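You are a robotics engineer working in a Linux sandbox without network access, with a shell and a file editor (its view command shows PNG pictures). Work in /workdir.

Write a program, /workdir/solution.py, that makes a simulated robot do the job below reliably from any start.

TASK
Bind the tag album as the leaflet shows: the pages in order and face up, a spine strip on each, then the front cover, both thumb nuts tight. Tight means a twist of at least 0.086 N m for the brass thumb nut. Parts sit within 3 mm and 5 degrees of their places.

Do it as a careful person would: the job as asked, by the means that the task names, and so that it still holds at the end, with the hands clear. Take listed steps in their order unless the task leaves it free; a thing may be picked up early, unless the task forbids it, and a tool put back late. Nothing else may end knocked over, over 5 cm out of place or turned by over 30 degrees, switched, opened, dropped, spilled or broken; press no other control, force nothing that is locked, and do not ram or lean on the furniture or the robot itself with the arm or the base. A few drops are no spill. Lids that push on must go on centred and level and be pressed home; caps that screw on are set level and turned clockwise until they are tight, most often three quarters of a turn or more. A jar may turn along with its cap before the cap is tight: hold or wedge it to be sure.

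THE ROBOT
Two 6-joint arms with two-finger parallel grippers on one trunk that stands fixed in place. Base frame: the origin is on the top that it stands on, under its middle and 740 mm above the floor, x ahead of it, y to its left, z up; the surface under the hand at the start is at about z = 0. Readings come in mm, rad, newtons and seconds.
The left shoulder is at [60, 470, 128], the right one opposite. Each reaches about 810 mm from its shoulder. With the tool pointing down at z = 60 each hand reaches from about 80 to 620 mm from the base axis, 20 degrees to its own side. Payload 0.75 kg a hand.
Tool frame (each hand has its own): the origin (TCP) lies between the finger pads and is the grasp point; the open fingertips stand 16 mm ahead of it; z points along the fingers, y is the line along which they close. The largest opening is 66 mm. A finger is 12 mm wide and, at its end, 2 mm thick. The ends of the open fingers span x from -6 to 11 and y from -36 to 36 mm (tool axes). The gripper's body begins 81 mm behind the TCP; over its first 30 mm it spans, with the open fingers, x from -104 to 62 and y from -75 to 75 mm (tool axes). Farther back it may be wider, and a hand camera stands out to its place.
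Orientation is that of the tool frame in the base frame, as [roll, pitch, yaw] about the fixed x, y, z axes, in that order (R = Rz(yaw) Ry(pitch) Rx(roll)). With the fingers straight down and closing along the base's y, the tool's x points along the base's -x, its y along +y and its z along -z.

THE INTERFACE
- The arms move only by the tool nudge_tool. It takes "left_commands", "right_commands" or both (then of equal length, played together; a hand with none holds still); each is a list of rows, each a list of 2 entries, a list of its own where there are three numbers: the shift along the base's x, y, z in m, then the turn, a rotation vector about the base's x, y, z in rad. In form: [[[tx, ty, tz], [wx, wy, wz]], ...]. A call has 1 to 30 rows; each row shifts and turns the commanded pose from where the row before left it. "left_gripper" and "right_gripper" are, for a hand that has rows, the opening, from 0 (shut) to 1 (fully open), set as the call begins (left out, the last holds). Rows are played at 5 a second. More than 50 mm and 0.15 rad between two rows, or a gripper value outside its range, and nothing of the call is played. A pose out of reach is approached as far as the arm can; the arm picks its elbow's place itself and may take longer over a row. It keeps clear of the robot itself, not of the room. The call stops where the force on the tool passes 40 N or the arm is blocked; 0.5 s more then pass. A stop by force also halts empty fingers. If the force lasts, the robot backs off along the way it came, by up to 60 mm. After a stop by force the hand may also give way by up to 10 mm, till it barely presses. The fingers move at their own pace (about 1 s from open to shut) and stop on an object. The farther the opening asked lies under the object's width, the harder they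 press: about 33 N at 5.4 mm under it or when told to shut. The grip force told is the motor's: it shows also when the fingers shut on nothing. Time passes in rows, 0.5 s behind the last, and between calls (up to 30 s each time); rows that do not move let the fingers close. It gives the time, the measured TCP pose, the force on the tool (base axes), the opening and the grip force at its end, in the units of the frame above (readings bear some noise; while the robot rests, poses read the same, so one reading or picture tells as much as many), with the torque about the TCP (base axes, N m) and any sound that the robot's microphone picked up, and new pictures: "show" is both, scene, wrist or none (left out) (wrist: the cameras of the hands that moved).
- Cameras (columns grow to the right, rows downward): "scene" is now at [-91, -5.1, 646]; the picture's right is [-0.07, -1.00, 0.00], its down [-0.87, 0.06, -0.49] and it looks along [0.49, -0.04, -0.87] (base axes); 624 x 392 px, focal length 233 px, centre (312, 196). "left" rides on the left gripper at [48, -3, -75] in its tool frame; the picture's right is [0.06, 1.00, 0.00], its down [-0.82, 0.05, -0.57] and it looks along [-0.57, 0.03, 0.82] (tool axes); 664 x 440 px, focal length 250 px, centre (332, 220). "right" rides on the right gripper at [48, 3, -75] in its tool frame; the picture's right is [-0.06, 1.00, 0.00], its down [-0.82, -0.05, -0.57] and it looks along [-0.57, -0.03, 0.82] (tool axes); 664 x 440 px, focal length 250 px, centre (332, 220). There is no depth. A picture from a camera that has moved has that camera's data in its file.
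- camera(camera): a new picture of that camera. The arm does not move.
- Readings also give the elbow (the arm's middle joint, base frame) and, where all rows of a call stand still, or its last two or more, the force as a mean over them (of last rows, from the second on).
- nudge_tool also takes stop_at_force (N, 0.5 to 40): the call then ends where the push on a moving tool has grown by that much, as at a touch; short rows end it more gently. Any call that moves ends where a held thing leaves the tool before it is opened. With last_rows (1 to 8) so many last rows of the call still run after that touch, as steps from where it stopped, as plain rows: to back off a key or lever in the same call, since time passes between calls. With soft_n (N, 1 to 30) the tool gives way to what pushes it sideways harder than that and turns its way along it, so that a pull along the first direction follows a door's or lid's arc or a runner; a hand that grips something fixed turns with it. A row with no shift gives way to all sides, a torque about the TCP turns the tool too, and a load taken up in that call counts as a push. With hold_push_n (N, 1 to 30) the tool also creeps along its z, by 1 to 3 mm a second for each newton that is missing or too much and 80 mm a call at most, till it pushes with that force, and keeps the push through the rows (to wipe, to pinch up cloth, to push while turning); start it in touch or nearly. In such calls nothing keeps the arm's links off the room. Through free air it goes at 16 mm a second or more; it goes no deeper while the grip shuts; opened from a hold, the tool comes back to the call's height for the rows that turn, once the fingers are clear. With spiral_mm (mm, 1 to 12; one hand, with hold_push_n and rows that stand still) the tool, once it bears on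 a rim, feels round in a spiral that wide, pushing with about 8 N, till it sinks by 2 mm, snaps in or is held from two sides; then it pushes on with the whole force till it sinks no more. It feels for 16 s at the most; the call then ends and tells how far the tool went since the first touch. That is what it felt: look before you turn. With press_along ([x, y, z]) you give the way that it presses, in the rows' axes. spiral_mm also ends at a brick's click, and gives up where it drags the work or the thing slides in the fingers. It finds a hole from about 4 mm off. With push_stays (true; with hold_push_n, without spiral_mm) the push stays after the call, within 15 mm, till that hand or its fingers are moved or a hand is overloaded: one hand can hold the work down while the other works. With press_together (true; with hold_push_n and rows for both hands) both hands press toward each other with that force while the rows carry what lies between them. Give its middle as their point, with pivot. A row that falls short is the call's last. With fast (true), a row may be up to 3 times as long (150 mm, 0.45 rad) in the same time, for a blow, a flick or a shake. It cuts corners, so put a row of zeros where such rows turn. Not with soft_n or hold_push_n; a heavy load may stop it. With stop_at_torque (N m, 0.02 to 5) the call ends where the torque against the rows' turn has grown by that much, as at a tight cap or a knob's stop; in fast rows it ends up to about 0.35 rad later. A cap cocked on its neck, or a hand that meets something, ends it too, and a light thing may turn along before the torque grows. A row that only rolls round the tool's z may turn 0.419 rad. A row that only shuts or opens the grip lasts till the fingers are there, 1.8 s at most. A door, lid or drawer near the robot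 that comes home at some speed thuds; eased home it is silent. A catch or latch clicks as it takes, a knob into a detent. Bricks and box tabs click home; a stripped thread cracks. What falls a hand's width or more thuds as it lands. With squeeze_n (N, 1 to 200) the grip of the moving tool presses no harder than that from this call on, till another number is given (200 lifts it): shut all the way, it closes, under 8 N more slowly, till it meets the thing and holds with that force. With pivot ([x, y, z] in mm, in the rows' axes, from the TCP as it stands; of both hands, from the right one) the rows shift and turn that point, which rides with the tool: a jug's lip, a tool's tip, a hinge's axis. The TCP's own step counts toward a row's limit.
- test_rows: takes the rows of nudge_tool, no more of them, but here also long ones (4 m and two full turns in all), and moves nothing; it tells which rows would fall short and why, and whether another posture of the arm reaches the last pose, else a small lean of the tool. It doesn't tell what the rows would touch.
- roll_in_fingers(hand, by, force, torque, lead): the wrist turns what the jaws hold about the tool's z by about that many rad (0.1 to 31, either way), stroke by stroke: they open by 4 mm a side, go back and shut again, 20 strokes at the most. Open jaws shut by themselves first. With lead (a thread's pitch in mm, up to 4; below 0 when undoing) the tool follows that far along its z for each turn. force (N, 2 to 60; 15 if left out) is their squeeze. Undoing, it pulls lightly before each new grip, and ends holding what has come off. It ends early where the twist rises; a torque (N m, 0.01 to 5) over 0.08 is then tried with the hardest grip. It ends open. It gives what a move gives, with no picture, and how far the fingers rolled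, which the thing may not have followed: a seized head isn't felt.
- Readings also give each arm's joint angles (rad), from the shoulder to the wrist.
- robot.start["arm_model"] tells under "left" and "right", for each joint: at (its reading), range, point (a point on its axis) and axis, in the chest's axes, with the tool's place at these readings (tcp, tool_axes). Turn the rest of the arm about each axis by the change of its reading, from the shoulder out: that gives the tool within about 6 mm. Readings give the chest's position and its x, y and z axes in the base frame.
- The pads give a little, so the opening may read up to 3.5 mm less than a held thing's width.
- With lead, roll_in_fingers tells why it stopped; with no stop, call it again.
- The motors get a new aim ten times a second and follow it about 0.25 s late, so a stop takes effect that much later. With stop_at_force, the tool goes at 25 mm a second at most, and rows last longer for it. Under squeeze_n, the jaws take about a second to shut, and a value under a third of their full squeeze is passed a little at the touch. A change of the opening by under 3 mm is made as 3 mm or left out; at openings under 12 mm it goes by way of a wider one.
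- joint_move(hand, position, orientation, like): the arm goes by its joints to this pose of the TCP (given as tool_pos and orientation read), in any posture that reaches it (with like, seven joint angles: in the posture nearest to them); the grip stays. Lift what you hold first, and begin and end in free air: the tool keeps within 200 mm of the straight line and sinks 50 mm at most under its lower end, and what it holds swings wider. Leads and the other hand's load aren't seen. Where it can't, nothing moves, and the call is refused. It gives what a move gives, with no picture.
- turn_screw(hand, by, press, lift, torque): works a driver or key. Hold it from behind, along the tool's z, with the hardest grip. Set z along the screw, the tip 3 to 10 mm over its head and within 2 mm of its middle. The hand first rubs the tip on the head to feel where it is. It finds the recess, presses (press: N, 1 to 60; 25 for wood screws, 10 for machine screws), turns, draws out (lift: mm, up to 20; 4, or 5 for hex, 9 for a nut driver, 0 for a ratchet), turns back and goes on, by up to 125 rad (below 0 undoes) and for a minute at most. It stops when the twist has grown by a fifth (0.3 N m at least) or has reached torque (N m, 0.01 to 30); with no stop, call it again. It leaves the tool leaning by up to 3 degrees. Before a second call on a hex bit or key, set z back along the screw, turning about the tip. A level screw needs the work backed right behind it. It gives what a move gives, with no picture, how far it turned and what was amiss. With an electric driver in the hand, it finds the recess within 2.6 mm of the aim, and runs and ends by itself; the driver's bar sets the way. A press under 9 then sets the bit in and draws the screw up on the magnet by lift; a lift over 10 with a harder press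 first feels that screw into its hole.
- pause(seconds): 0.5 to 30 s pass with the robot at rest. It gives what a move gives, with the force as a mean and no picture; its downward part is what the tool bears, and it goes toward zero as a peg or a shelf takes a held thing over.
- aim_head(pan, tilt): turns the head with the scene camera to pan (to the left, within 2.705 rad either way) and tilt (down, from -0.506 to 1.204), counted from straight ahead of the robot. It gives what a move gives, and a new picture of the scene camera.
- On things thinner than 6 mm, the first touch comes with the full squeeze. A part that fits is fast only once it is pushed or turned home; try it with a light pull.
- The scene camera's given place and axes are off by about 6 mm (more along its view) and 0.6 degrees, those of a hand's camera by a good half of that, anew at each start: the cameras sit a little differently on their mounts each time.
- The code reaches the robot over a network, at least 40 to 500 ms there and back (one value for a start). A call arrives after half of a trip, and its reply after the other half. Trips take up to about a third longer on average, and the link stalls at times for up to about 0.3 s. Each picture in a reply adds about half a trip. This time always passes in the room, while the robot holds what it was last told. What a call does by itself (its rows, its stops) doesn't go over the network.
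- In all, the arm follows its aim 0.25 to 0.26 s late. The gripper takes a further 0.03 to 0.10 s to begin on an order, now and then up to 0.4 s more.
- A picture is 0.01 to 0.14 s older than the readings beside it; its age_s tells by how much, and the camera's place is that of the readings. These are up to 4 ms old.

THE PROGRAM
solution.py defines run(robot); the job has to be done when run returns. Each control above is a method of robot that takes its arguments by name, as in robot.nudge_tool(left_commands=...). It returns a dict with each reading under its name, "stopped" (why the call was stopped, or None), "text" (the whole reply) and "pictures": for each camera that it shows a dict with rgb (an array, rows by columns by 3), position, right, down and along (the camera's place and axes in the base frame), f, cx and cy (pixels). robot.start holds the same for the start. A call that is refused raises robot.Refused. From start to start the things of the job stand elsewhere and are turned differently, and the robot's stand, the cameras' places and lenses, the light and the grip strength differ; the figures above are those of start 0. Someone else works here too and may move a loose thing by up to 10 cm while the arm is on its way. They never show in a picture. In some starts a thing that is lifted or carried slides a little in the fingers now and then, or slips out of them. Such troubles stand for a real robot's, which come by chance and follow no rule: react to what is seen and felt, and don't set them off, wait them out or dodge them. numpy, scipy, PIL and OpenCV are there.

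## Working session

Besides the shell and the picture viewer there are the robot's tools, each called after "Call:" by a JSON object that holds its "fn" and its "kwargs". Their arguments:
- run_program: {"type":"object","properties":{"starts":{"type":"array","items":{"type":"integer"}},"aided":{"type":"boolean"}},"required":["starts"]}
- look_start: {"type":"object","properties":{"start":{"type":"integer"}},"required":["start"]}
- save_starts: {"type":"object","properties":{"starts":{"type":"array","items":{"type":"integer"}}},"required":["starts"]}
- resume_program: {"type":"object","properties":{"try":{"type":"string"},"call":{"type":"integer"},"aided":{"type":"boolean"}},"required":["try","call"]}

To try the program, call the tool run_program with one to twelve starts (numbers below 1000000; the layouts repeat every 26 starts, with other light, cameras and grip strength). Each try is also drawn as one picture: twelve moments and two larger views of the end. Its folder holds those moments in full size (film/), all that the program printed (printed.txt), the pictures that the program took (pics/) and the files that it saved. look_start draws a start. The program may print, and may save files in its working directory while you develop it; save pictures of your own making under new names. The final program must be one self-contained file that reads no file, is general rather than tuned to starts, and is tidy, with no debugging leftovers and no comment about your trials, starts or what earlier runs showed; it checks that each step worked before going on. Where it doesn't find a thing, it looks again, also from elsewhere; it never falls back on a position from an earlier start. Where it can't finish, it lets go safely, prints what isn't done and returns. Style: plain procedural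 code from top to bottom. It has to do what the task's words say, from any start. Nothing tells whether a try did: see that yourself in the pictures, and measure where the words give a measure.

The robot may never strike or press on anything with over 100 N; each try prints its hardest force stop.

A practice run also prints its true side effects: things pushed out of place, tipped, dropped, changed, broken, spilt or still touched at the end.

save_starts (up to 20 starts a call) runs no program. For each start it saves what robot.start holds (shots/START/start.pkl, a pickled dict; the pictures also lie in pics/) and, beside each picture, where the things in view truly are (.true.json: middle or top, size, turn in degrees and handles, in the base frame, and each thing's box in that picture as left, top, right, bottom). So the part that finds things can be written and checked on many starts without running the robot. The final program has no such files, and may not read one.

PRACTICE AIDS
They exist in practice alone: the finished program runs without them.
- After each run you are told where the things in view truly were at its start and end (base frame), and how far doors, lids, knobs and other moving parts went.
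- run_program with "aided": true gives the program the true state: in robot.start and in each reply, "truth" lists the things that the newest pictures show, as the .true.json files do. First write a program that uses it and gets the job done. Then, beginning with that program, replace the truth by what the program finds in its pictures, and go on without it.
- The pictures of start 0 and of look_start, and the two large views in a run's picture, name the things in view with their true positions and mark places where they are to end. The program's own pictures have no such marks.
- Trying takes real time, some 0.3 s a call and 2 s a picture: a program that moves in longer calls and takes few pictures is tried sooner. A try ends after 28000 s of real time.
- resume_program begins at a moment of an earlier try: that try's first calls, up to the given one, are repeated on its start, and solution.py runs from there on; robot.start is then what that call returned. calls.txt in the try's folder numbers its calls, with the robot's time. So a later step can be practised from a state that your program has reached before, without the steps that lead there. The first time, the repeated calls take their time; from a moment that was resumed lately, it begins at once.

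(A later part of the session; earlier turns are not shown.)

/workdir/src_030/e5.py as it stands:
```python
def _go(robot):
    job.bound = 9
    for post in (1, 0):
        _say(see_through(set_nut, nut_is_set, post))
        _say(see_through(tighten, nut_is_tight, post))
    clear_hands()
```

```bash
cd /workdir; sed -n 1,480p src/d_job.py
```

```text
# ---------------------------------------------------------------- finding things

def hide(view, shape, pose, height=0.0):
    """Takes the patch that a thing covers out of a picture."""
    corners = np.vstack([shape.points + (0, 0, height), shape.points - (0, 0, shape.thickness)])
    outline = cv2.convexHull(np.int32(np.round(project(view, carry(pose, corners)))))
    cv2.fillConvexPoly(view.clear, outline, 0)
    cv2.polylines(view.clear, [outline], True, 0, 3)


def measure(view, kind, rough, tilt=3):
    """The exact pose of a plate that lies about here, and how well it fits the picture."""
    shape, fits = job.shapes[kind], []
    for guess in [rough] if kind == "strip" else [rough, rough @ spin(np.pi)]:
        fits += [fit_shape(view, shape, guess, (8, 8, 10, tilt, tilt, 8), (14, 9, 6, 4, 3, 2, 2))]
        fits += [fit_shape(view, shape, guess @ shift(x), (8, 8, 2, 1, 1, 8), (6, 4, 3, 2, 2)) for x in (-6, 0, 6)]
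    if kind == "back":  # only its posts tell which way round it lies, and that it is not the cover
        fits = [(pose, share, fit_posts(view, pose, 4)[1]) for pose, share in fits]
        pose, share, posts = max(fits, key=lambda found: found[1] * min(1, found[2].mean()))
        share *= posts.mean() > 0.9 or (posts.max() > 0.6 and is_plain(view, pose))
    else:
        pose, share = max(fits, key=lambda found: found[1])
    return pose, share * has_colour(view, shape, pose)


def measure_nut(view, rough, spread=(3, 3, 8, 3, 3, 8)):
    fits = [fit_shape(view, job.shapes["nut"], rough @ spin(turn * DEG), spread, (3, 2, 2, 2)) for turn in (-10, 0, 10)]
    return max(fits, key=lambda found: found[1])


def recognise(view, kind, near, reach, tilt=3):
    """The pose of a part of this kind within reach of a place, or None."""
    if kind == "nut":
        roughs = sorted(locate_bores(view, near, reach), key=lambda rough: apart(rough, near))
    else:
        roughs = locate(view, job.shapes[kind], near[:2, 3], (reach, reach), near[2, 3], 2)
    for rough in roughs:
        pose, share = measure_nut(view, rough) if kind == "nut" else measure(view, kind, rough, tilt)
        if share > 0.68 and kind == "nut":
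            tops = NUT_HEIGHT + np.array([0, BOARD_TOP, BACK_TOP + COVER_TOP])
            top = tops[np.abs(pose[2, 3] - tops).argmin()]
            if abs(pose[2, 3] - top) < 4:
                pose = measure_nut(view, lying(*pose[:2, 3], top, yaw_of(pose)), (3, 3, 0.1, 1, 1, 8))[0]
        if share > 0.68:
            return pose
    return None


def grasp(arm, kind):
    """The tool's pose on a part, in the part's frame, with the camera towards the arm's shoulder."""
    tips = {"back": -6.0, "nut": -11.0}.get(kind, -LAYER - 1.7)
    return pointing_down(0, 0, tips + FINGERTIP, 0 if arm.side > 0 else np.pi) @ shift(x=-PAD_MIDDLE)


def handy(arm, kind, pose):
    """Of the poses that are alike for a part's outline, the one that suits the wrist best."""
    count = job.shapes[kind].symmetry
    poses = [pose @ spin(2 * np.pi * k / count) for k in range(count)]
    if kind == "back":
        return max(poses, key=lambda each: (each @ grasp(arm, kind))[:2, 0] @ (1, 0.45 * arm.side))
    return min(poses, key=lambda each: abs(wrap(yaw_of(each) + np.pi / 2)))


def travel(arm, goal, **options):
    """Goes to a pose by way of a height that clears the posts."""
    here = tool(arm)
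    stops = []
    if apart(goal, here) > 35:
        stops += [shift(z=82 - here[2, 3]) @ here] if here[2, 3] < 72 else []
        stops += [shift(z=82 - goal[2, 3]) @ goal] if goal[2, 3] < 72 else []
    go(arm, *stops, goal, **options)


def parking(arm):
    return pointing_down(290, 470 * arm.side, 170, -arm.side * np.pi / 2)


def park(*arms):
    for arm in arms:
        if length(gap(parking(arm), tool(arm))[:3]) > 30:
            travel(arm, parking(arm))


def other(arm):
    return job.arms[arm is job.arms[0]]


def arm_for(place):
    """The arm on that side of the table, with the other one out of its way."""
    arm = job.arms[0 if place[1, 3] > 0 else 1]
    park(other(arm))
    return arm


def viewpoint(arm, kind, pose):
    above = max(55, 95 - pose[2, 3] - grasp(arm, kind)[2, 3])
    return levelled(pose) @ grasp(arm, kind) @ shift(job.shapes[kind].size[0] / 6.5, 0, -above)


def look_from(arm, pose):
    travel(arm, pose, **{arm.name + "_gripper": 1.0})
    if arm.opening < FULL_OPENING - 1:
        set_grip(arm, FULL_OPENING)
    return hand_view(arm)


def survey(kind, top):
    """Places where the head's camera sees something like this part."""
    park(*job.arms)
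    view = scene_view()
    if job.album is not None and kind not in ["back"] + ORDER[:job.bound:2]:
        hide(view, job.shapes["back"], job.album, 30)
    places = locate(view, job.shapes[kind], (260, 0), (180, 540), top, 3)
    return [lying(min(place[0, 3], 400), place[1, 3], top, -np.pi / 2) for place in places]


def sweep(kind, top):
    """Places all over the table, to be looked at with the hands' cameras."""
    spots = (170, 40), (170, 170), (200, 300), (270, 430), (360, 430), (340, 300), (340, 170), (340, 40)
    return [lying(x, y * side, top, -np.pi / 2) for side in (-1, 1) for x, y in spots]


def inspect(arm, kind, place):
    """Looks for a part round a place, and once more from straight above it if it lies elsewhere."""
    for _ in range(3):
        above = viewpoint(arm, kind, handy(arm, kind, place))
        if joints_for(arm, above) is None:
            return None
        view = look_from(arm, above)
        for post in job.screwed:
            hide(view, job.shapes["nut"], nut_place(post))
        pose = recognise(view, kind, place, 130)
        if pose is None:
            return None
        turned = abs(wrap(yaw_of(handy(arm, kind, pose)) - yaw_of(handy(arm, kind, place))))
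        if apart(pose, place) < 16 and (turned < 15 * DEG or kind == "nut"):
            break
        place = pose
    return pose


def find(kind, top=None):
    """A part of this kind, its top at about this height, and the arm to take it with."""
    for places in (lambda kind, top: job.places.get(kind, []), survey, sweep):
        for place in places(kind, top or job.shapes[kind].top):
            arm = arm_for(place)
            pose = inspect(arm, kind, place)
            if pose is not None:
                job.places[kind] = [pose]
                return arm, pose
    raise Trouble(f"the {kind} is not to be seen")


# ---------------------------------------------------------------- calibration

def check_camera(arm):
    """Over the bare table: learns its colour, and from the fingers where the camera truly sits."""
    view = look_from(arm, pointing_down(170, 70 * arm.side, 140, -arm.side * np.pi / 2))
    arm.table_tone = bare_table_tone(view)
    view.tone -= arm.table_tone
    view.rgb = np.minimum(view.rgb, 110)
    view.clear[3:-3, 3:-3] = 1
    pose, share = fit(view, tool(arm), lambda eye: finger_edges(arm.opening), "black", (3, 3, 3, 0.15, 0.15, 0.15),
                      (20, 14, 10, 7, 5, 3, 2, 2))
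    if share > 0.5:
        arm.mount = inverse(pose) @ view.pose


def fit_offsets():
    """Finds the joints' offsets that make all sightings of the back agree and show it flat on the table."""
    def errors(offsets):
        result = [offsets / (4 * DEG)]
        for group in job.sightings:
            poses = [chain(arm, q + offsets.reshape(2, 6)[(arm.side < 0) * 1])[0] @ seen for arm, q, seen in group]
            flat = np.array([(*pose[:2, 3] / 0.4, yaw_of(inverse(poses[0]) @ pose) / (0.25 * DEG)) for pose in poses])
            result += [(flat - flat.mean(axis=0)).ravel()]
            result += [(*pose[2, :2] / (0.4 * DEG), (pose[2, 3] - BACK_TOP) / 0.6) for pose in poses]
            result += [(pose - chain(arm, q)[0] @ seen)[:2, 3] / 40 for pose, (arm, q, seen) in zip(poses, group)]
        return np.concatenate(result)

    start = np.concatenate([arm.offsets for arm in job.arms])
    offsets = least_squares(errors, start, loss="soft_l1", x_scale=0.01).x
    for arm, part in zip(job.arms, offsets.reshape(2, 6)):
        arm.offsets = part


def calibrate(arm, place, group):
    """Looks at the back from several sides. Gives its pose, or None if it isn't there or was moved meanwhile."""
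    looks = 0
    for x, y, z in ((15, 0, 60), (0, 45, 30), (0, -45, 30), (25, 0, 110), (0, 0, 0)):
        above = viewpoint(arm, "back", handy(arm, "back", place)) @ shift(x, y, -z)
        if joints_for(arm, above) is None:
            continue
        pose = recognise(look_from(arm, above), "back", place, 130 if looks == 0 else 25, tilt=6)
        if pose is None:
            if looks == 0:
                return None
            continue
        seen = inverse(tool(arm)) @ pose
        if not group:
            job.sightings.append(group)
        group.append((arm, arm.q, seen))
        fit_offsets()
        place, looks = levelled(tool(arm) @ seen), looks + 1
    agree = all(apart(chain(each, q + each.offsets)[0] @ seen, place) < 7 for each, q, seen in group)
    return place if looks > 2 and agree else None


# ---------------------------------------------------------------- taking and letting go

def grips(arm, kind):
    return abs(arm.opening - job.shapes[kind].size[1] + 1) < 4


def holding(arm):
    return arm.load is not None and grips(arm, arm.load.kind)


def pick(arm, kind, pose):
    """Takes a part and lifts it. Gives its pose in the tool's frame."""
    pose = levelled(pose) if tilt_of(pose) < 3 * DEG else pose
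    goal = pose @ grasp(arm, kind)
    width = job.shapes[kind].size[1]
    go(arm, shift(z=24) @ goal, pace=15, **{arm.name + "_gripper": min(1.0, (width + 15) / FULL_OPENING)})
    if not descend(arm, goal, within=0.5 if kind == "nut" else 1.2) and tilt_of(pose) > 0:
        set_grip(arm, width + 2.5)  # beside a part that lies aslant, the lower finger meets the table early
        descend(arm, goal, within=1.2, gate=0)
    set_grip(arm, 0, squeeze=18)
    held = inverse(tool(arm)) @ pose
    arm.load = SimpleNamespace(kind=kind, source=goal)
    if holding(arm):
        go(arm, shift(z=max(35, 82 - goal[2, 3])) @ goal, pace=15)
    if not holding(arm):
        raise Trouble(f"the {kind} is not in the hand")
    turn = yaw_of(held)  # the jaws have centred the part and turned it along them
    return shift(y=-held[1, 3]) @ spin(np.round(turn / np.pi) * np.pi - turn) @ held


def look_in_hand(arm, kind, held):
    """Measures how a part sits in the fingers. Gives that and the picture, with the part hidden."""
    shape = job.shapes[kind]
    view = hand_view(arm)
    if kind == "nut":
        rough = (locate_bores(view, tool(arm) @ held, 8) + [tool(arm) @ held])[0]
        pose, share = measure_nut(view, rough, (3, 1, 1, 3, 5, 8))
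    else:
        pose, share = fit_shape(view, shape, tool(arm) @ held, (4, 1, 3, 3, 5, 2), (12, 8, 5, 3, 2, 2))
    if share < 0.4 or not holding(arm):
        raise Trouble(f"the {kind} is not seen in the hand")
    hide(view, shape, pose)
    return inverse(tool(arm)) @ pose, view


def release(arm):
    set_grip(arm, arm.opening + 10.5)
    arm.load = None
    go(arm, shift(z=max(20, 82 - tool(arm)[2, 3])) @ tool(arm), pace=12)


def clear_hands():
    """Sets what a hand still holds down where it was taken, lets go and parks both arms."""
    for arm in job.arms:
        if holding(arm):
            travel(arm, shift(z=25) @ arm.load.source)
            descend(arm, arm.load.source, within=2, gate=0)
        if arm.upright is None and tool(arm)[2, 3] < 90:
            release(arm)
        arm.load = None
    park(*[arm for arm in job.arms if arm.upright is None])
    for arm in job.arms:
        if arm.upright is not None:
            stop_holding(arm)


# ---------------------------------------------------------------- the album's place

def work_spot():
    return lying(155, 0, BACK_TOP, -np.pi / 2)


def seat(kind, level):
    """Where a plate lies when it is bound, in the album's frame."""
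    return shift(0, POSTS[0, 1] if kind == "strip" else 0, LAYER * (level + 1))


def holes_of(kind, pose):
    """Where the two holes in the top face of a plate are."""
    return carry(pose @ inverse(seat(kind, -1)), np.c_[POSTS, (0, 0)])


def fetch_album(arm, pose):
    """Carries the album's back, with whatever is on it, to where both arms reach it."""
    facing = handy(arm, "back", pose)
    goal = work_spot() @ inverse(pick(arm, "back", facing) @ inverse(facing) @ pose)
    halfway = shift(210 - goal[0, 3], -goal[1, 3], 82 - goal[2, 3]) @ goal
    go(arm, halfway, shift(z=25) @ goal)
    descend(arm, goal, within=3, gate=0)
    release(arm)


def set_up_album():
    """Calibrates both arms and sets the album's back down between them."""
    for arm in job.arms:
        swing(arm, tool(arm), arm.q)
        park(arm)
    for arm in job.arms:
        if not arm.table_tone.any():
            check_camera(arm)
            park(arm)
    job.sightings = []
    arm, pose = find("back")
    pose = calibrate(arm, pose, [])
    if pose is None:
        raise Trouble("the album's back is not to be seen")
    fetch_album(arm, pose)
    pose, group = work_spot(), []
    for each in (arm, other(arm)):
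        park(other(each))
        pose = calibrate(each, pose, group)
        if pose is None:
            raise Trouble("the album's back is not to be seen")
    job.album = pose


def posts_seen(seen):
    return seen.min() > 0.3 and seen.max() > 0.7


def look_at_album(arm):
    """Brings the album's pose up to date. Gives the picture and the pose in it, or None if it is not there."""
    park(other(arm))
    view = look_from(arm, viewpoint(arm, "cover", job.album @ shift(0, 8, 20)))
    if job.bound < len(ORDER):
        album, seen = fit_posts(view, job.album, 6, twist=2)
        found = posts_seen(seen)
    else:
        cover = seat("cover", job.bound - 1)
        pose, share = fit_shape(view, job.shapes["cover"], job.album @ cover, (6, 6, 1, 1, 1, 4), (14, 9, 6, 4, 3, 2))
        album, found = pose @ inverse(cover), share > 0.55
    if not found:
        return None
    job.album = lying(*album[:2, 3], BACK_TOP, yaw_of(album))
    return view, album


def regain_album():
    """Looks for the album if it is not where it was, and brings it back if it has been moved."""
    if look_at_album(arm_for(job.album)) is None:
        level = (job.bound - 1) // 2 * 2
        kind = ORDER[level] if level >= 0 else "back"
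        job.places[kind] = [job.album @ seat(kind, max(level, -1))]
        try:
            arm, pose = find(kind, job.places[kind][0][2, 3])
        except Trouble:
            return
        job.album = lying(*pose[:2, 3], BACK_TOP, yaw_of(pose))
    off = gap(work_spot(), job.album)
    if length(off[:2]) > 18 or abs(off[5]) > 12 * DEG:
        fetch_album(arm_for(job.album), job.album)
        job.album = work_spot()
        regain_album()


# ---------------------------------------------------------------- pages, strips and cover

def bind(kind, level):
    """Takes a plate, brings its holes down over the posts and lets it go just above the stack."""
    def over(bottom, aside=(0, 0)):
        return job.album @ shift(*aside, bottom - LAYER * level) @ seat(kind, level) @ inverse(held)

    arm, pose = find(kind)
    held = pick(arm, kind, handy(arm, kind, pose))
    job.places[kind].insert(0, job.album @ seat(kind, level))
    aside = (-18 * arm.side, -15) if kind == "strip" else (-10 * arm.side, -22)
    travel(arm, over(POST_HEIGHT + 26, aside))
    for _ in range(4):
        descend(arm, over(POST_HEIGHT + 12, aside), within=1.5, gate=3)
        held, view = look_in_hand(arm, kind, held)
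        album, seen = fit_posts(view, job.album, 5)
        if not posts_seen(seen):
            raise Trouble("the posts are not where they were")
        job.album = album
        middle = holes_of(kind, held @ shift(z=-LAYER)).mean(axis=0)
        go(arm, over(POST_HEIGHT + 14), pace=8)
        descend(arm, over(POST_HEIGHT - 4.5), middle, within=0.5, gate=10)
        held, view = look_in_hand(arm, kind, held)
        if holes_of(kind, inverse(job.album) @ tool(arm) @ held)[:, 2].max() < POST_HEIGHT + 1:
            break
        go(arm, shift(z=20) @ tool(arm), over(POST_HEIGHT + 22, aside), pace=8)
    else:
        raise Trouble(f"the {kind} does not go onto the posts")
    tips = (inverse(held) @ shift(z=FINGERTIP))[2, 3] + LAYER
    descend(arm, over(LAYER * level - tips + (1.2 if kind == "strip" else 0)), middle, within=2, gate=0)
    release(arm)


def nearest_arm():
    return min(job.arms, key=lambda arm: apart(tool(arm), job.album))


def is_bound(kind, level):
    """Tells whether a plate lies in its place. One that hangs on the posts is pressed down first."""
    arm, shape = nearest_arm(), job.shapes[kind]
    for _ in range(3):
        sight = look_at_album(arm)
        if sight is None:
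            return False
        place = sight[1] @ seat(kind, level)
        pose, share = max((fit_shape(sight[0], shape, place @ shift(z=z), (1, 1, 4, 4, 2, 1), (8, 5, 3, 2, 2))
                           for z in (0, 7, 14)), key=lambda found: found[1])
        off = gap(inverse(place) @ pose, np.eye(4))
        if share < 0.7 or length(off[:2]) > 3.5 or abs(off[5]) > 3 * DEG or not has_colour(sight[0], shape, pose):
            return False
        hangs = holes_of(kind, inverse(sight[1]) @ pose)[:, 2].max() - LAYER * (level + 1)
        if hangs < 2.2:
            job.bound = level + 1
            job.places[kind] = job.places[kind][-1:]
            return True
        spine = job.album @ shift(*POSTS.mean(axis=0), LAYER * (level + 1)) @ grasp(arm, kind)
        go(arm, shift(z=hangs + 22) @ spine, pace=15, **{arm.name + "_gripper": 0.0})
        descend(arm, spine, within=2, gate=0)
        go(arm, shift(z=82 - spine[2, 3]) @ spine, pace=15)
    return False


# ---------------------------------------------------------------- thumb nuts

def nut_place(post):
    """Where the nut on a post is after the turns that it has had."""
    foot = POST_HEIGHT - NUT_SINKS - min(job.screwed.get(post, 0), NUT_TRAVEL)
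    return levelled(job.album) @ shift(*POSTS[post], foot + NUT_HEIGHT)


def see_nut(view, near):
    """The pose of the nut that stands about here, or None."""
    for rough in sorted(locate_bores(view, near, 15), key=lambda rough: apart(rough, near)):
        pose, share = measure_nut(view, rough, (3, 3, 0.1, 0.5, 0.5, 8))
        if share > 0.5:
            return levelled(pose)
    return None


def set_nut(post):
    """Takes a thumb nut and stands it on the end of a post."""
    def over(height, aside=0):
        foot = job.album @ pointing_down(POSTS[post, 0] + aside, POSTS[post, 1], height, np.pi * (arm.side < 0))
        return foot @ frame(-carry(held, (0, 0, -NUT_HEIGHT)))

    arm, pose = find("nut")
    held = pick(arm, "nut", handy(arm, "nut", pose))
    job.places["nut"].insert(0, job.album @ shift(*POSTS[post], COVER_TOP + NUT_HEIGHT))
    travel(arm, over(POST_HEIGHT + 26, 25 * arm.side))
    for _ in range(6):
        descend(arm, over(POST_HEIGHT + 10, 25 * arm.side), within=1.5, gate=3)
        held, view = look_in_hand(arm, "nut", held)
        album, seen = fit_posts(view, job.album, 5, bare=[post])
        if seen.max() < 0.5:
            raise Trouble("the post is not where it was")
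        job.album = album
        go(arm, over(POST_HEIGHT + 14), pace=8)
        arm.load.source = over(POST_HEIGHT - NUT_SINKS)  # once the thread has caught, the album hangs on the nut
        descend(arm, arm.load.source, carry(held, (0, 0, -NUT_HEIGHT)), within=0.5, gate=10)
        sunk = over(POST_HEIGHT)[2, 3] - tool(arm)[2, 3]
        if sunk > NUT_SINKS / 2:
            return release(arm)
        job.album = shift(z=min(-sunk, 2.5)) @ job.album  # the nut stood on the post's end and has felt its height
        go(arm, shift(z=16) @ tool(arm), over(POST_HEIGHT + 20, 25 * arm.side), pace=8)
    raise Trouble("the nut does not go onto its post")


def nut_is_set(post):
    sight = look_at_album(nearest_arm())
    nut = None if sight is None else see_nut(sight[0], nut_place(post))
    if nut is None or apart(nut, nut_place(post)) > 3.5:
        return False
    job.screwed[post] = 0.0
    job.places["nut"] = job.places["nut"][-1:]
    return True
```

```bash
cd /workdir; sed -n 480,640p src/d_job.py; cat src/c_eye.py
```

```text
    return True


def holding_pose(arm, back, up, aside=0.0):
    """The hand, leaning towards its shoulder, with its fingers at or off the sides of its own end of the album."""
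    tips = job.album @ shift(-(48 + back) * arm.side, aside, 8 + up)
    leaning = frame(turn=(0, -55 * DEG * arm.side, 0)) @ pointing_down(0, 0, 0, np.pi * (arm.side < 0))
    return tips @ leaning @ frame(-TIPS)


def see_album_end(arm):
    """How far to the side the album truly is, by the edge of its red page."""
    view = hand_view(arm)
    across = np.arange(-48, 48.1, 0.5)
    face = np.stack(np.meshgrid(-60 * arm.side, across, np.arange(2, 22, 0.5), indexing="ij"), axis=-1)[0]
    red = sample(likeness(view, "red"), project(view, carry(job.album, face))).max(axis=1) > 0.5
    if not 40 < red.sum() / 2 < 68:
        raise Trouble("the album's end is not where it was")
    return np.median(across[red])


def hold_album(arm):
    """Grips one end of the album, so that it does not turn with a nut."""
    park(*job.arms)
    set_grip(arm, FULL_OPENING)
    arm.upright = arm.q
    swing(arm, holding_pose(arm, 70, 70), np.array([1.1, -0.2, 2.6, -1.2, -0.45, 0.9]))
    go(arm, holding_pose(arm, 60, 35), pace=15)
    go(arm, holding_pose(arm, 45, 0), pace=8)
    aside = see_album_end(arm)
    go(arm, holding_pose(arm, 25, 0, aside), holding_pose(arm, 0, 0, aside), pace=8)
    relax(arm)
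    set_grip(arm, 0, squeeze=25)
    if not grips(arm, "back"):
        raise Trouble("the album is not between the fingers")


def stop_holding(arm):
    if tool(arm)[2, 3] < 80:
        set_grip(arm, FULL_OPENING)
        off_the_end = frame(job.album[:3, :3] @ (-35 * arm.side, 0, 8)) @ tool(arm)
        go(arm, off_the_end, holding_pose(arm, 70, 70), pace=10)
    swing(arm, parking(arm), arm.upright)
    arm.upright = None


def grip_nut(arm, post, nut, most):
    """Centres the fingers on a nut, across two of its teeth and at most at this yaw, and shuts them."""
    point = np.array((PAD_MIDDLE, 0, 8))
    for _ in range(4):
        nut = see_nut(hand_view(arm), lying(*nut[:2, 3], nut_place(post)[2, 3], yaw_of(nut)))
        if nut is None:
            raise Trouble("the nut is not to be seen on its post")
        yaw = most - (most - yaw_of(nut)) % (30 * DEG)
        goal = pointing_down(*nut[:2, 3], nut[2, 3] - 9.8 + FINGERTIP, yaw) @ shift(x=-PAD_MIDDLE)
        if tool(arm)[2, 3] > goal[2, 3] + 10:
            go(arm, shift(z=tool(arm)[2, 3] - goal[2, 3]) @ goal)
            descend(arm, goal, point, within=1.5, gate=16)
            continue
        start = tool(arm)
        for _ in range(5):
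            miss = miss_at(arm, goal, point)
            if length(miss[:2]) < 1.4 and abs(miss[2]) < 1.4 and abs(miss[5]) < 4 * DEG:
                break
            step_down(arm, miss, point, -0.7 * miss[2] * (abs(miss[2]) > 1), 1.0)
        if apart(start, tool(arm)) < 4:
            break
    relax(arm)
    set_grip(arm, 0)
    if not grips(arm, "nut"):
        raise Trouble("the nut is not between the fingers")
    return nut


def tighten(post):
    """Screws a nut down, stroke by stroke, while the other hand holds the album."""
    arm, holder = job.arms[post], job.arms[1 - post]
    hold_album(holder)
    first = (62.5 + 27.5 * arm.side) * DEG  # between this yaw and 125 degrees less the hands clear each other
    nut = nut_place(post)
    travel(arm, pointing_down(*nut[:2, 3], 88, first - 5 * DEG), **{arm.name + "_gripper": 40 / FULL_OPENING})
    stops = 0
    for _ in range(30):
        nut = grip_nut(arm, post, nut, first)
        before = yaw_of(tool(arm))
        aims = circling(arm, nut[:3, 3], wrap(first - 125 * DEG - before - np.pi))
        stopped = play(arm, aims + aims[-1:], stop_at_torque=TIGHT)
        job.screwed[post] += PITCH * wrap(before - yaw_of(tool(arm))) / (2 * np.pi)
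        set_grip(arm, 38)
        if stopped:
            stops += job.screwed[post] > NUT_TRAVEL
            if stops == 3:
                job.tight.add(post)
                return clear_hands()
        move(arm, circling(arm, nut[:3, 3], wrap(first - 5 * DEG - yaw_of(tool(arm)) - np.pi)))
    raise Trouble("the nut does not get tight")


def nut_is_tight(post):
    sight = look_at_album(job.arms[post])
    nut = None if sight is None else see_nut(sight[0], nut_place(post))
    return post in job.tight and nut is not None and apart(nut, nut_place(post)) < 3.5


# ---------------------------------------------------------------- the job

def see_through(step, check, *details):
    """Does a step until its check passes, clearing up after each mishap. Tells whether it passed."""
    for attempt in range(8):
        try:
            if attempt > 0:
                clear_hands()
                if job.album is not None:
                    regain_album()
                if check(*details):
                    return True
            step(*details)
            if check(*details):
                return True
        except (Trouble, job.robot.Refused) as trouble:
            print(f"trying again: {trouble}")
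    return False


def setup(robot):
    job.robot, job.shapes = robot, make_shapes()
    job.arms = [make_arm(name, robot.start) for name in ("left", "right")]
    job.places, job.sightings = {}, []
    job.album, job.bound, job.screwed, job.tight = None, 0, {}, set()


def run(robot):
    setup(robot)
    note(robot.aim_head(pan=0, tilt=1.0))
    steps = [("setting out the back", set_up_album, lambda: job.album is not None)]
    steps += [(f"binding the {kind} (layer {level + 1})", bind, is_bound, kind, level) for level, kind in enumerate(ORDER)]
    for post, side in ((1, "right"), (0, "left")):
        steps += [(f"setting on the {side} nut", set_nut, nut_is_set, post),
                  (f"tightening the {side} nut", tighten, nut_is_tight, post)]
    while steps and see_through(*steps[0][1:]):
        steps.pop(0)
    cleared = see_through(clear_hands, lambda: True)
    if steps or not cleared:
        print("Not done: " + ", ".join([step[0] for step in steps] + ["clearing the hands"] * (not cleared)))
    else:
        print("The album is bound and both nuts are tight.")


# ---------------------------------------------------------------- shapes

def circle(centre, radius, count=20):
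    angles = np.arange(count) * 2 * np.pi / count
    return np.array(centre) + radius * np.c_[np.cos(angles), np.sin(angles)]


def rectangle(long, wide):
    return np.array([(-1, -1), (1, -1), (1, 1), (-1, 1)]) * (long / 2, wide / 2)


def gear(teeth=12, tip=13.0, root=9.85, half=1.45):
    tooth = [(root, -half, 0), (tip, -half, 0), (tip, half, 0), (root, half, 0)]
    return np.vstack([carry(spin(2 * np.pi * (k + 0.5) / teeth), tooth)[:, :2] for k in range(teeth)])


def make_shape(outline, holes, thickness, colour, lies_on, symmetry):
    """An upright prism, with a map of the distance to its edge (below 0 inside, 5 cells a mm)."""
    rings = [np.array(outline, float)] + [hole[::-1] for hole in holes]
    solid = np.zeros((901, 901), np.uint8)
    cv2.fillPoly(solid, [np.int32(np.round((ring * 5 + 450) * 16)) for ring in rings], 1, shift=4)
    depth = (cv2.distanceTransform(1 - solid, cv2.DIST_L2, 5) - cv2.distanceTransform(solid, cv2.DIST_L2, 5)) / 5
    points, along = [], []
    for ring in rings:
        for start, end in zip(ring, np.roll(ring, -1, axis=0)):
            count = max(1, int(length(end - start) / (1.3 if colour == "brass" else 2.2)))
            points += [start + (end - start) * (k + 0.5) / count for k in range(count)]
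            along += [(end - start) / length(end - start)] * count
    return SimpleNamespace(points=np.pad(points, ((0, 0), (0, 1))), along=np.pad(along, ((0, 0), (0, 1))),
                           depth=depth, thickness=thickness, colour=colour, top=lies_on + thickness,
                           size=np.ptp(rings[0], axis=0), symmetry=symmetry)


def make_shapes():
    tag = [(-56, -27), (65, -27), (65, 27), (-56, 27), (-65, 18), (-65, -18)]
    holes = [circle(post, 3) for post in POSTS]
    shapes = {colour + " page": make_shape(tag, holes, LAYER, colour, RAIL_TOP, 1)
              for colour in ("teal", "cream", "red", "blue")}
    shapes["cover"] = make_shape(tag, holes, LAYER, "brown", RAIL_TOP, 1)
    shapes["strip"] = make_shape(rectangle(112, 16), [hole - (0, 17) for hole in holes], LAYER, "black", RAIL_TOP, 2)
    shapes["back"] = make_shape(rectangle(130, 54), [], BACK_TOP, "brown", 0, 2)
    shapes["nut"] = make_shape(gear(), [circle((0, 0), 2.33)], NUT_HEIGHT, "brass", BOARD_TOP, 12)
    return shapes


def depth_in(shape, points):
    cells = np.clip(np.round(points[..., :2] * 5 + 450), 0, 900).astype(int)
    return shape.depth[cells[..., 1], cells[..., 0]]


def shape_edges(shape, eye):
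    """Points on a shape's silhouette from this eye, with the directions along it and out of it."""
    outward = np.cross(shape.along, (0, 0, 1))
    facing = ((eye - shape.points) * outward).sum(axis=1) > 0
    points = shape.points - np.outer(facing, (0, 0, shape.thickness))
    rays = (eye - points) / (eye - points)[:, 2:]
    through = np.where(facing, 1, -1)[:, None] * shape.thickness * rays
    free = np.all([depth_in(shape, points + share * through) > -0.25 for share in (0.2, 0.4, 0.7, 1)], axis=0)
    return points[free], shape.along[free], outward[free]


def post_edges(post, eye):
    """The silhouette of a post's threaded end, followed by the rim of the flat on top of it."""
    towards = eye[:2] - post
    bearing = np.arctan2(towards[1], towards[0])
    half = np.arccos(min(1, POST_RADIUS / length(towards)))
    chamfer = POST_RADIUS - FLAT_RADIUS
    spots = [(angle, POST_RADIUS, chamfer, False) for angle in np.linspace(half, 2 * np.pi - half, 12)]
    spots += [(angle, POST_RADIUS, below, True) for angle in (-half, half) for below in np.linspace(2, 7, 6)]
    spots += [(angle, FLAT_RADIUS, 0, False) for angle in np.arange(12) * 30 * DEG]
    angle, radius, below, upright = np.array(spots, float).T
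    outward = np.c_[np.cos(bearing + angle), np.sin(bearing + angle), np.zeros(len(spots))]
    points = np.r_[post, POST_HEIGHT] + radius[:, None] * outward - np.outer(below, (0, 0, 1))
    return points, np.where(upright[:, None] > 0, (0, 0, 1), np.cross((0, 0, 1), outward)), outward


def finger_edges(opening):
    points, along, outward = [], [], []
    for side in (-1, 1):
        corners = (FINGER + (0, opening / 2, 0)) * (1, side, 1)
        for k, count, out in ((0, 14, (1, 0, 0)), (2, 5, (0, -side, 0)), (3, 20, (0, -side, 0))):
            edge = corners[k + 1] - corners[k]
            points += [corners[k] + share * edge for share in np.linspace(0.13, 0.87, count)]
            along += [edge / length(edge)] * count
            outward += [out] * count
    return np.array(points), np.array(along), np.array(outward, float)


# ---------------------------------------------------------------- pictures

def make_view(picture, pose, table_tone):
    rgb = np.float32(picture["rgb"])
    red, green, blue = cv2.split(np.log(cv2.GaussianBlur(rgb, (0, 0), 0.6) + 8))
    tone = np.dstack([red - green, blue - green, red + blue - 2 * green, green])
    clear = np.zeros(rgb.shape[:2], np.float32)
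    clear[3:-3, 3:-3] = 1
    return SimpleNamespace(rgb=rgb, tone=tone - np.float32(table_tone), clear=clear, pose=pose, f=picture["f"],
                           centre=np.array([picture["cx"], picture["cy"]]) - 0.5)


def project(view, points):
    local = carry(inverse(view.pose), points)
    return local[..., :2] / np.maximum(local[..., 2:], 1) * view.f + view.centre


def sample(image, pixels):
    return cv2.remap(image, np.float32(pixels), None, cv2.INTER_LINEAR)


def plane(centre, reach, height, cell):
    x, y = np.meshgrid(np.arange(-reach[0], reach[0] + 0.1, cell), np.arange(-reach[1], reach[1] + 0.1, cell))
    return np.dstack([x + centre[0], y + centre[1], np.full(x.shape, height)])


def bare_table_tone(view):
    """The colour of the table just in front of the trunk."""
    pixels = project(view, plane((140, 0), (50, 130), 0, 4))
    return np.median(sample(view.tone, pixels)[sample(view.clear, pixels) > 0.99], axis=0)


def scene_view():
    picture = job.robot.camera(camera="scene")["pictures"]["scene"]
    axes = np.transpose([picture["right"], picture["down"], picture["along"]])
    view = make_view(picture, frame(picture["position"], Rotation.from_matrix(axes).as_rotvec()), np.zeros(4))
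    view.tone -= bare_table_tone(view)
    return view


def hand_view(arm):
    play(arm, [arm.aim], show="wrist")
    view = make_view(job.reply["pictures"][arm.name], tool(arm) @ arm.mount, arm.table_tone)
    rows, columns = view.clear.shape
    for side, border in ((-1, 0), (1, columns)):
        corners = (FINGER + (0, arm.opening / 2, 0)) * (1, side, 1)
        corners[0] += 0.6 * (corners[0] - corners[1])
        pixels = project(view, carry(tool(arm), corners))
        rest = [(pixels[-1, 0], rows), (border, rows), (border, 198), (pixels[0, 0], 198)]
        outline = [np.int32(np.round(np.vstack([pixels, rest])))]
        cv2.fillPoly(view.clear, outline, 0)
        cv2.polylines(view.clear, outline, True, 0, 9)
    return view


def likeness(view, colour):
    """How well each pixel fits a colour, from 0 to 1."""
    low, high = np.float32(COLOURS[colour])
    beyond = np.maximum(np.maximum(low - view.tone, view.tone - high), 0) / np.float32([0.05, 0.06, 0.05, 0.35])
    alike = np.exp(-0.5 * (beyond[..., :3] ** 2).sum(axis=2)) / (1 + beyond[..., 3] ** 2)
    if colour == "cream":  # it is much like the table, but brighter than what lies round it
        light = view.tone[..., 3] + view.tone[..., 1] / 2
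        pale = view.clear * (light > -0.6)
        around = cv2.blur(light * pale, (151, 151)) / (cv2.blur(pale, (151, 151)) + 0.001)
        alike *= np.clip((light - around) / 0.15, 0, 1)
    return alike


def locate(view, shape, centre, reach, height, cell):
    """Level poses at which the picture shows a patch of this shape and colour, the best first."""
    half = np.ceil((length(shape.size) / 2 + 9) / cell) * cell
    grid = plane(centre, np.add(reach, half), height, cell)
    patch = sample(likeness(view, shape.colour) * view.clear, project(view, grid))
    yaws = np.arange(0, 2 * np.pi / max(2, shape.symmetry), 5 * DEG)
    scores = []
    for yaw in yaws:
        depth = depth_in(shape, carry(spin(-yaw), plane((0, 0), (half, half), 0, cell)))
        inside, around = depth < -0.5, (depth > 2) & (depth < 9)
        scores.append(cv2.filter2D(patch, -1, np.float32(inside / inside.sum() - around / around.sum())))
    best = np.max(scores, axis=0) * np.all(np.abs(grid[..., :2] - centre) <= reach, axis=2)
    found, floor = [], best.max() / 3
    while best.max() > max(0.1, floor) and len(found) < 6:
        at = np.unravel_index(best.argmax(), best.shape)
        pose = lying(*grid[at], yaws[np.argmax([score[at] for score in scores])])
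        found.append(pose)
        best[np.all(np.abs(carry(inverse(pose), grid)[..., :2]) < 0.9 * shape.size, axis=2)] = 0
    return found


def locate_bores(view, near, reach):
    """Poses in the plane of near at which the picture shows a dark spot in an evenly bright disc."""
    grid = plane((0, 0), (reach + 9, reach + 9), 0, 0.5)
    pixels = project(view, carry(near, grid))
    light, clear = sample(view.tone[..., 3], pixels), sample(view.clear, pixels)
    radius = length(plane((0, 0), (7, 7), 0, 0.5))
    bore, disc = np.float32(radius < 1.6), np.uint8((radius > 3.8) & (radius < 7))
    depth = cv2.erode(light + 9 * (1 - clear), disc) - cv2.filter2D(light, -1, bore / bore.sum())
    depth *= (cv2.erode(clear, np.uint8(radius < 4)) > 0.99) & (length(grid) < reach)
    found = []
    while depth.max() > 0.25 and len(found) < 6:
        at = grid[np.unravel_index(depth.argmax(), depth.shape)]
        found.append(near @ shift(*at))
        depth[length(grid - at) < 12] = 0
    return found


def edge_pixels(view, pose, points, along, outward):
    """Where a model's edge points fall in the picture, and the directions out of the model there."""
    pixels = project(view, carry(pose, points))
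    normals = (project(view, carry(pose, points + 0.1 * along)) - pixels)[:, ::-1] * (1, -1)
    away = ((project(view, carry(pose, points + 0.1 * outward)) - pixels) * normals).sum(axis=1)
    return pixels, normals * (np.where(away < 0, -1, 1) / np.maximum(length(normals), 1e-9))[:, None]


def find_edges(view, alike, pixels, normals, reach):
    """How far along each normal the colour ends, and how sharply."""
    steps = np.arange(-reach - 2, reach + 2.01, 0.25)
    lines = pixels[:, None] + normals[:, None] * steps[:, None]
    beside = 0.7 * (normals[:, ::-1] * (1, -1))[:, None]
    colours = (sample(view.rgb, lines - beside) + sample(view.rgb, lines) + sample(view.rgb, lines + beside)) / 3
    alike, clear = sample(alike, lines), sample(view.clear, lines) > 0.99
    slope = length(colours[:, 11:-5] - colours[:, 5:-11])
    ending = np.clip(0.2 + alike[:, :-16] - alike[:, 16:], 0, 1)
    peak = np.pad((slope[:, 1:-1] >= slope[:, :-2]) & (slope[:, 1:-1] >= slope[:, 2:]), ((0, 0), (1, 1)))
    score = np.sqrt(slope) * ending * peak * clear[:, 8:-8] * np.exp(-(steps[8:-8] / reach) ** 2)
    rows, at = np.arange(len(pixels)), np.clip(score.argmax(axis=1), 1, score.shape[1] - 2)
    before, top, after = slope[rows, at - 1], slope[rows, at], slope[rows, at + 1]
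    between = np.clip(0.5 * (before - after) / np.minimum(before - 2 * top + after, -1e-6), -1, 1)
    return steps[8:-8][at] + 0.25 * between, top * (score[rows, at] > 0)


def fit(view, guess, edges, colour, spread, reaches):
    """Moves a model onto the picture's edges. Gives its pose and the share of edges that agree.

    spread tells how far the guess may be off, in its own axes: x, y, z in mm, then in degrees.
    """
    alike, pose, share = likeness(view, colour) if colour else view.clear * 0, guess, 0.0
    firmness = 1 / (np.array(spread) * (1, 1, 1, DEG, DEG, DEG)) ** 2
    for reach in reaches:
        points, along, outward = edges(carry(inverse(pose), view.pose[:3, 3]))
        pixels, normals = edge_pixels(view, pose, points, along, outward)
        shown = sample(view.clear, pixels[None])[0] > 0.99
        if shown.sum() < 12:
            return guess, 0.0
        points, pixels, normals = points[shown], pixels[shown], normals[shown]
        offsets, sharpness = find_edges(view, alike, pixels, normals, reach)
        targets = pixels + normals * offsets[:, None]
        scale = max(0.4, reach / 4)
        for _ in range(4):
            to_camera = inverse(view.pose) @ pose
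            local = carry(to_camera, points)
            errors = ((targets - project(view, carry(pose, points))) * normals).sum(axis=1)
            rates = np.c_[normals, -(normals * local[:, :2]).sum(axis=1) / local[:, 2]] * view.f / local[:, 2:]
            rates = rates @ to_camera[:3, :3]
            rates = np.c_[rates, np.cross(points, rates)]
            weights = (sharpness > 9) / (scale ** 2 + errors ** 2) / 2
            strayed = gap(inverse(guess) @ pose, np.eye(4))
            change = np.linalg.solve(rates.T @ (rates * weights[:, None]) + np.diag(firmness),
                                     rates.T @ (weights * errors) - firmness * strayed)
            pose = pose @ frame(change[:3], change[3:])
        share = np.mean((sharpness > 9) & (np.abs(errors) < 0.8))
    return pose, share


def fit_shape(view, shape, guess, spread, reaches):
    if shape.colour == "brass":  # it glares, so only the rim of its top face is to be trusted
        rim = shape.points, shape.along, np.cross(shape.along, (0, 0, 1))
        return fit(view, guess, lambda eye: rim, None, spread, reaches)
    return fit(view, guess, lambda eye: shape_edges(shape, eye), shape.colour, spread, reaches)


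def has_colour(view, shape, pose):
    """Tells whether the top face of a plate in this pose has the colour that it should, along its spine too."""
    grid = plane((0, 0), shape.size / 2, 0, 2)
    pixels = project(view, carry(pose, grid))
    face = sample(view.clear, pixels) * (depth_in(shape, grid) < -2)
    alike = sample(likeness(view, shape.colour), pixels)
    return all((alike * part).sum() >= 0.25 * part.sum() for part in (face, face * (grid[..., 1] > shape.size[1] / 4)))


def is_plain(view, pose):
    """Tells whether the middle of a plate is free of a bright label."""
    pixels = project(view, carry(pose, plane((0, 0), (30, 22), 0, 1)))
    light = sample(view.tone[..., 3], pixels)[sample(view.clear, pixels) > 0.99]
    return len(light) > 1500 and np.ptp(np.percentile(light, (30, 88))) < 0.4


def post_scores(view, brass, album, post, shifts):
    """How much the picture looks like a post's end at each shift from where it is expected."""
    pixels, normals = edge_pixels(view, album, *post_edges(post, carry(inverse(album), view.pose[:3, 3])))
    tip = np.r_[post, POST_HEIGHT]
    moved = project(view, carry(album, tip + shifts)) - project(view, carry(album, tip))
    spots = pixels + moved.reshape(-1, 1, 2)
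    clear = sample(view.clear, spots)
    slope = length(sample(view.rgb, spots + 0.6 * normals) - sample(view.rgb, spots - 0.6 * normals))
    flat = spots[:, 24:]
    around = np.sort(sample(view.rgb, flat + 1.5 * normals[24:])[..., 1], axis=1)[:, -2]
    glare = np.clip((sample(view.rgb, flat.mean(axis=1, keepdims=True))[:, 0, 1] - around) / 18, 0, 1)
    inside = sample(brass, spots - 1.1 * normals)
    inside[:, :12] = np.maximum(inside[:, :12], glare[:, None])
    ending = ((inside - sample(brass, spots + 1.8 * normals)) * clear)[:, :24].mean(axis=1)
    scores = ((np.sqrt(slope / 40) * clear).mean(axis=1) + 0.3 * glare) * np.clip(0.2 + 1.5 * ending, 0, 1)
    return scores.reshape(shifts.shape[:-1])


def fit_posts(view, album, reach, twist=1.0, bare=(0, 1)):
    """Moves the album's pose by up to reach so that it fits the bare posts. Tells how well each is seen.

    Highlights blur where the farther post ends, so its height is left free and it only tells the turn.
    """
    brass = likeness(view, "brass")
    near = min(bare, key=lambda post: length(carry(album, (*POSTS[post], POST_HEIGHT)) - view.pose[:3, 3]))
    shifts = np.zeros((2, 3))
    for span in (reach, 0.25 + reach / 20):
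        steps, scores = np.linspace(-span, span, 41), np.zeros((2, 41, 41))
        for post in bare:
            heights = [0] if post == near else np.linspace(-3, 2, 6)
            grid = np.stack(np.meshgrid(heights, steps, steps, indexing="ij"), axis=-1)[..., [1, 2, 0]]
            scores[post] = post_scores(view, brass, album, POSTS[post], grid + shifts[post]).max(axis=0)
        turn = (shifts[1, 1] + steps - shifts[0, 1] - steps[:, None]) / np.ptp(POSTS[:, 0]) / DEG
        doubt = ((steps[:, None, None] + shifts[0, 0]) / reach) ** 2 + (turn / twist) ** 2
        total = scores[0, :, :, None] + scores[1, :, None, :] - 0.03 * doubt
        x, one, two = np.unravel_index(total.argmax(), total.shape)
        shifts[:, :2] += steps[[[x, one], [x, two]]]
    middle = np.r_[POSTS.mean(axis=0), 0]
    moved = frame(middle + shifts.mean(axis=0), (0, 0, turn[one, two] * DEG)) @ frame(-middle)
    return album @ moved, scores[(0, 1), x, (one, two)]
```

```bash
cd /workdir; cat src/z_dev.py src/stress.py mk.sh mkexp.py sm.sh src/e5.py; ls runs | tail -20
```

```text
# ================================================================ development only
import pickle as _pk, traceback as _tb, sys as _sys
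np.set_printoptions(precision=2, suppress=True, linewidth=200)
_D = SimpleNamespace(n=0, views=[], states={}, log=open('dev.txt', 'w'))
def _say(*a):
    print('[%d]' % _D.n, *a, file=_D.log, flush=True)
def _pz(p):
    return None if p is None else '(%.1f %.1f %.1f | %.2f %.2f %.2f)' % (*p[:3, 3], *Rotation.from_matrix(p[:3, :3]).as_euler('xyz', degrees=True))
def _fmt(v):
    if isinstance(v, np.ndarray) and v.shape == (4, 4): return _pz(v)
    if isinstance(v, SimpleNamespace): return getattr(v, 'name', 'obj')
    if isinstance(v, (tuple, list)): return '[' + ' '.join(map(_fmt, v[:6])) + ']'
    if isinstance(v, float): return '%.2f' % v
    return 'fn' if callable(v) else str(v)
def _state():
    return _pk.dumps(dict(job={k: v for k, v in vars(job).items() if k not in ('robot', 'shapes', 'reply')}))
class _Robot:
    def __init__(s, r): s._r = r; s.start = r.start; s.Refused = r.Refused
    def __getattr__(s, k):
        f = getattr(s._r, k)
        def g(*a, **o):
            _D.n += 1
            r = f(*a, **o)
            if k not in ('nudge_tool', 'camera', 'joint_move') or r.get('stopped'): _say(k, {x: y for x, y in o.items() if 'commands' not in x}, r.get('stopped'), r['text'].split('time_s')[0][:400])
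            _watch(r)
            if k == 'nudge_tool' and not r.get('stopped') and not r['text'].startswith('time_s'): _say('NOTE', r['text'].split('time_s')[0][:300])
            for l in r['text'].split('\n'):
                if 'sound' in l or 'heard' in l: _say('SOUND', l)
            return r
        return g
def _wrap(name, show=None):
    f = globals().get(name)
    if f is None: return
    def g(*a, **o):
        if name in ('bind', 'set_nut', 'tighten', 'set_up_album', 'regain_album'): _D.states[_D.n] = _state(); _say('==', name, _fmt(a))
        try: r = f(*a, **o)
        except Trouble as e:
            _say(name, 'TROUBLE', e); raise
        if show: show(r, *a, **o)
        return r
    globals()[name] = g
def _show_view(v, arm=None):
    v.n = _D.n; v.fits = []
    _D.views.append(dict(n=_D.n, name=arm.name if arm else 'scene', pose=v.pose, f=v.f, centre=v.centre, fits=v.fits, tone=arm and arm.table_tone, opening=arm and arm.opening, tool=arm and tool(arm), q=arm and arm.q))
def _show_fit(r, view, guess, edges, colour, spread, reaches):
    pts = edges(carry(inverse(r[0]), view.pose[:3, 3]))[0]
    px = project(view, carry(r[0], pts))
    view.fits.append(dict(pose=r[0], share=r[1], guess=guess, colour=str(colour), px=px, shown=sample(view.clear, px[None])[0] > .99))
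    d = gap(inverse(guess) @ r[0], np.eye(4))
    if _sys._getframe(3).f_code.co_name not in ('measure', 'measure_nut', '<listcomp>'): _say('  fit', colour, '%.2f' % r[1], d[:3], d[3:] / DEG)
_wrap('hand_view', _show_view); _wrap('scene_view', _show_view); _wrap('fit', _show_fit)
_wrap('measure', lambda r, v, k, *a, **o: _say('  measure', k, _fmt(r)))
_wrap('measure_nut', lambda r, *a, **o: _say('  nut', _fmt(r)))
_wrap('fit_offsets', lambda r: _say('  offsets', np.concatenate([a.offsets for a in job.arms]) / DEG))
_wrap('check_camera', lambda r, a: _say('mount', a.name, _pz(a.mount), a.table_tone))
_wrap('look_in_hand', lambda r, a, k, h: _say('  held', k, _pz(r[0]), 'opening', a.opening, 'grip', job.reply[a.name + '_finger_force']))
_wrap('descend', lambda r, a, g, point=(0, 0, 0), **o: _say('  descend', r, 'z %.1f' % g[2, 3], miss_at(a, g, point)[:3], miss_at(a, g, point)[3:] / DEG, 'F', job.reply[a.name + '_ft_force']))
def _show_posts(r, view, album, *a, **o):
    px = np.vstack([project(view, carry(r[0], post_edges(p, carry(inverse(r[0]), view.pose[:3, 3]))[0])) for p in POSTS])
    view.fits.append(dict(pose=r[0], share=r[1].mean(), guess=album, colour='posts', px=px, shown=np.ones(len(px), bool)))
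    d = gap(inverse(album) @ r[0], np.eye(4))
    if r[1].max() > .4: _say('  posts', r[1], d[:3], '%.2f' % (d[5] / DEG))
_wrap('fit_posts', _show_posts)
_wrap('go', lambda r, a, *g, **o: a.upright is not None and _say('  go', miss_at(a, g[-1], TIPS)[:3], miss_at(a, g[-1], TIPS)[3:] / DEG, a.q))
_wrap('see_album_end', lambda r, a: _say('  end aside', r))
_D.steps = []
_wrap('step_down', lambda r, a, miss, point, drop, within: _D.steps.append(dict(n=_D.n, arm=a.name, within=within, drop=drop, z=tool(a)[2, 3], miss=miss, aim=a.aim, q=a.q, sag=a.sag, lean=a.lean)))
_wrap('survey', lambda r, k, top: _say('survey', k, [tuple(int(x) for x in p[:2, 3]) for p in r]))
for _n in ('bind', 'set_nut', 'tighten', 'set_up_album', 'regain_album', 'clear_hands', 'pick', 'find'): _wrap(_n)
for _n in ('is_bound', 'nut_is_set', 'nut_is_tight'): _wrap(_n, lambda r, *a: _say('CHECK', a, r, _pz(job.album)))
_wrap('hold_album', lambda r, a: _say('hold', a.opening, job.reply[a.name + '_ft_force'], miss_at(a, holding_pose(a, 0, 0), (3, 0, 16))[:3]))
_wrap('grip_nut', lambda r, a, post, *x: (_say('  grip %.1f' % (job.screwed[post] / .8 * 6.283), _pz(inverse(tool(a)) @ r), 'z %.1f' % tool(a)[2, 3], a.opening, _pz(r), job.reply[other(a).name + '_ft_force']), _truth('back', 'nut')))
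_set_grip = set_grip
def set_grip(arm, opening, squeeze=200):
    if squeeze == 18 and 'truth' in job.reply:
        hand_view(arm)
        t = min((t for t in job.reply['truth'] if 'board' not in t['name']), key=lambda t: length(np.array(t['centre'][:2]) - tool(arm)[:2, 3]))
        _say('   before grip', t['name'], t['centre'], t.get('yaw'), _pz(tool(arm)))
    _set_grip(arm, opening, squeeze)
    if squeeze == 18: _say('   opening', arm.opening)
_D.seen = {}
def _watch(r):
    for t in r.get('truth', []):
        if 'strip' in t['name'] or 'nut' in t['name']: continue
        old = _D.seen.get(t['name']); _D.seen[t['name']] = t
        if old and length(np.subtract(old['centre'], t['centre'])) > 8 and not any(a.load for a in job.arms) and t['centre'][0] > 190: _say('MOVED', t['name'], old['centre'], old.get('yaw'), t['centre'], t.get('yaw'), t.get('tilt'))
_run = run
def _restore(robot, blob):
    setup(robot); vars(job).update(_pk.loads(blob)['job']); note(robot.start)
    job.places = {k: v if isinstance(v, list) else [v] for k, v in job.places.items()}
    for a in job.arms:
        a.load, a.upright = getattr(a, 'load', None), getattr(a, 'upright', None)
        t = a.table_tone
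        if len(t) == 3: a.table_tone = np.array([t[0], t[1], t[0] + t[1], t[2]])
def run(robot):
    try: (globals().get('_experiment') or _run)(_Robot(robot))
    except Exception:
        _say(_tb.format_exc()); print(_tb.format_exc()[-120:])
    finally:
        _D.states[_D.n] = _state()
        _pk.dump(dict(steps=_D.steps, views=_D.views, states=_D.states), open('dev.pkl', 'wb'))

def _mark(label=''):
    _D.states[_D.n] = _state(); _say('== mark', label)
def _truth(*keys):
    for t in job.reply.get('truth', []):
        if any(k in str(t.get('name')) for k in keys) and abs(t['centre'][1]) < 120: _say('   truth', t['name'][:11], t.get('centre'), t.get('yaw'), t.get('tilt'), t.get('foot_top_z'))

def _short(r, name):
    return ' | '.join(l for l in r['text'].split('\n') if not l.startswith(('left' if name == 'right' else 'right', 'chest', 'head', name + '_elbow', name + '_orient', name + '_tool')))
import random as _rd
_S = SimpleNamespace(done=set(), rows=None, key=None)
_play0 = play
def play(arm, aims, **o):
    key = (job.bound, len(job.screwed), job.album is None)
    if arm.load is not None and key not in _S.done and len(aims) > 1 and holding(arm) and not o:
        if _S.key != key: _S.key, _S.rows = key, _rd.randint(4, 52)
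        _S.rows -= len(aims)
        if _S.rows < 0:
            _S.done.add(key)
            _play0(arm, aims[:max(1, len(aims) + _S.rows)])
            _play0(arm, [arm.aim] * 2, squeeze_n=200, **{arm.name + '_gripper': min(1, (arm.opening + 12) / 66)})
            _play0(arm, [arm.aim] * 2, **{arm.name + '_gripper': 0.0})
            _say('DROP', arm.load.kind, _pz(tool(arm)))
            return 'dropped'
    return _play0(arm, aims, **o)
def tighten(post): pass
def nut_is_tight(post): return True
#!/bin/bash
# mk.sh [extra]: development build; mk.sh final: the clean file
cd /workdir
if [ "$1" = final ]; then cat src/a_head.py src/b_arm.py src/c_eye.py src/d_job.py > solution.py
else cat src/a_head.py src/b_arm.py src/c_eye.py src/d_job.py src/z_dev.py $1 > solution.py; fi
python3 -c "import ast;ast.parse(open('/workdir/solution.py').read())"
import sys,base64,zlib,subprocess,pickle,glob
# mkexp.py RUNKEY CALL file.py : dev build that restores the job's state of that call and runs file's _go(robot)
d=sorted(glob.glob(f'runs/*{sys.argv[1]}*'))[-1];D=pickle.load(open(d+'/dev.pkl','rb'))
n=int(sys.argv[2]);blob=base64.b64encode(zlib.compress(D['states'][n])).decode()
open('/tmp/extra.py','w').write(open(sys.argv[3]).read()+f'''
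def _experiment(robot):
    import base64, zlib
    _D.n = {n}
    _restore(robot, zlib.decompress(base64.b64decode("{blob}")))
    _go(robot)
''')
subprocess.run(['./mk.sh','/tmp/extra.py']);print(d)
#!/bin/bash
# sm.sh N: digest of the last N runs
for d in $(ls -d runs/* | tail -$1); do echo "## $d $(tail -1 $d/calls.txt | cut -d' ' -f1-3) | $(tail -1 $d/printed.txt | cut -c1-150)"; grep "TROUBLE\|MOVED\|NOTE\|SOUND\|) False\|stopped\|Error" $d/dev.txt | grep -v "\] \(bind\|set_nut\|tighten\|set_up_album\) TROUBLE xx\|torque grew" | cut -c1-170 | head -${2:-12}; done
def _go(robot):
    job.bound = 9
    _say(see_through(tighten, nut_is_tight, 1))
    _say(see_through(set_nut, nut_is_set, 0))
    _say(see_through(tighten, nut_is_tight, 0))
    clear_hands()
022_start3
023_start3
024_start3
025_start3
026_start3
027_start3
028_start3
029_start0
029_start1
029_start2
029_start4
030_start1
030_start4
030_start6
030_start7
031_start4
032_start8
032_start9
033_start10
033_start11
```

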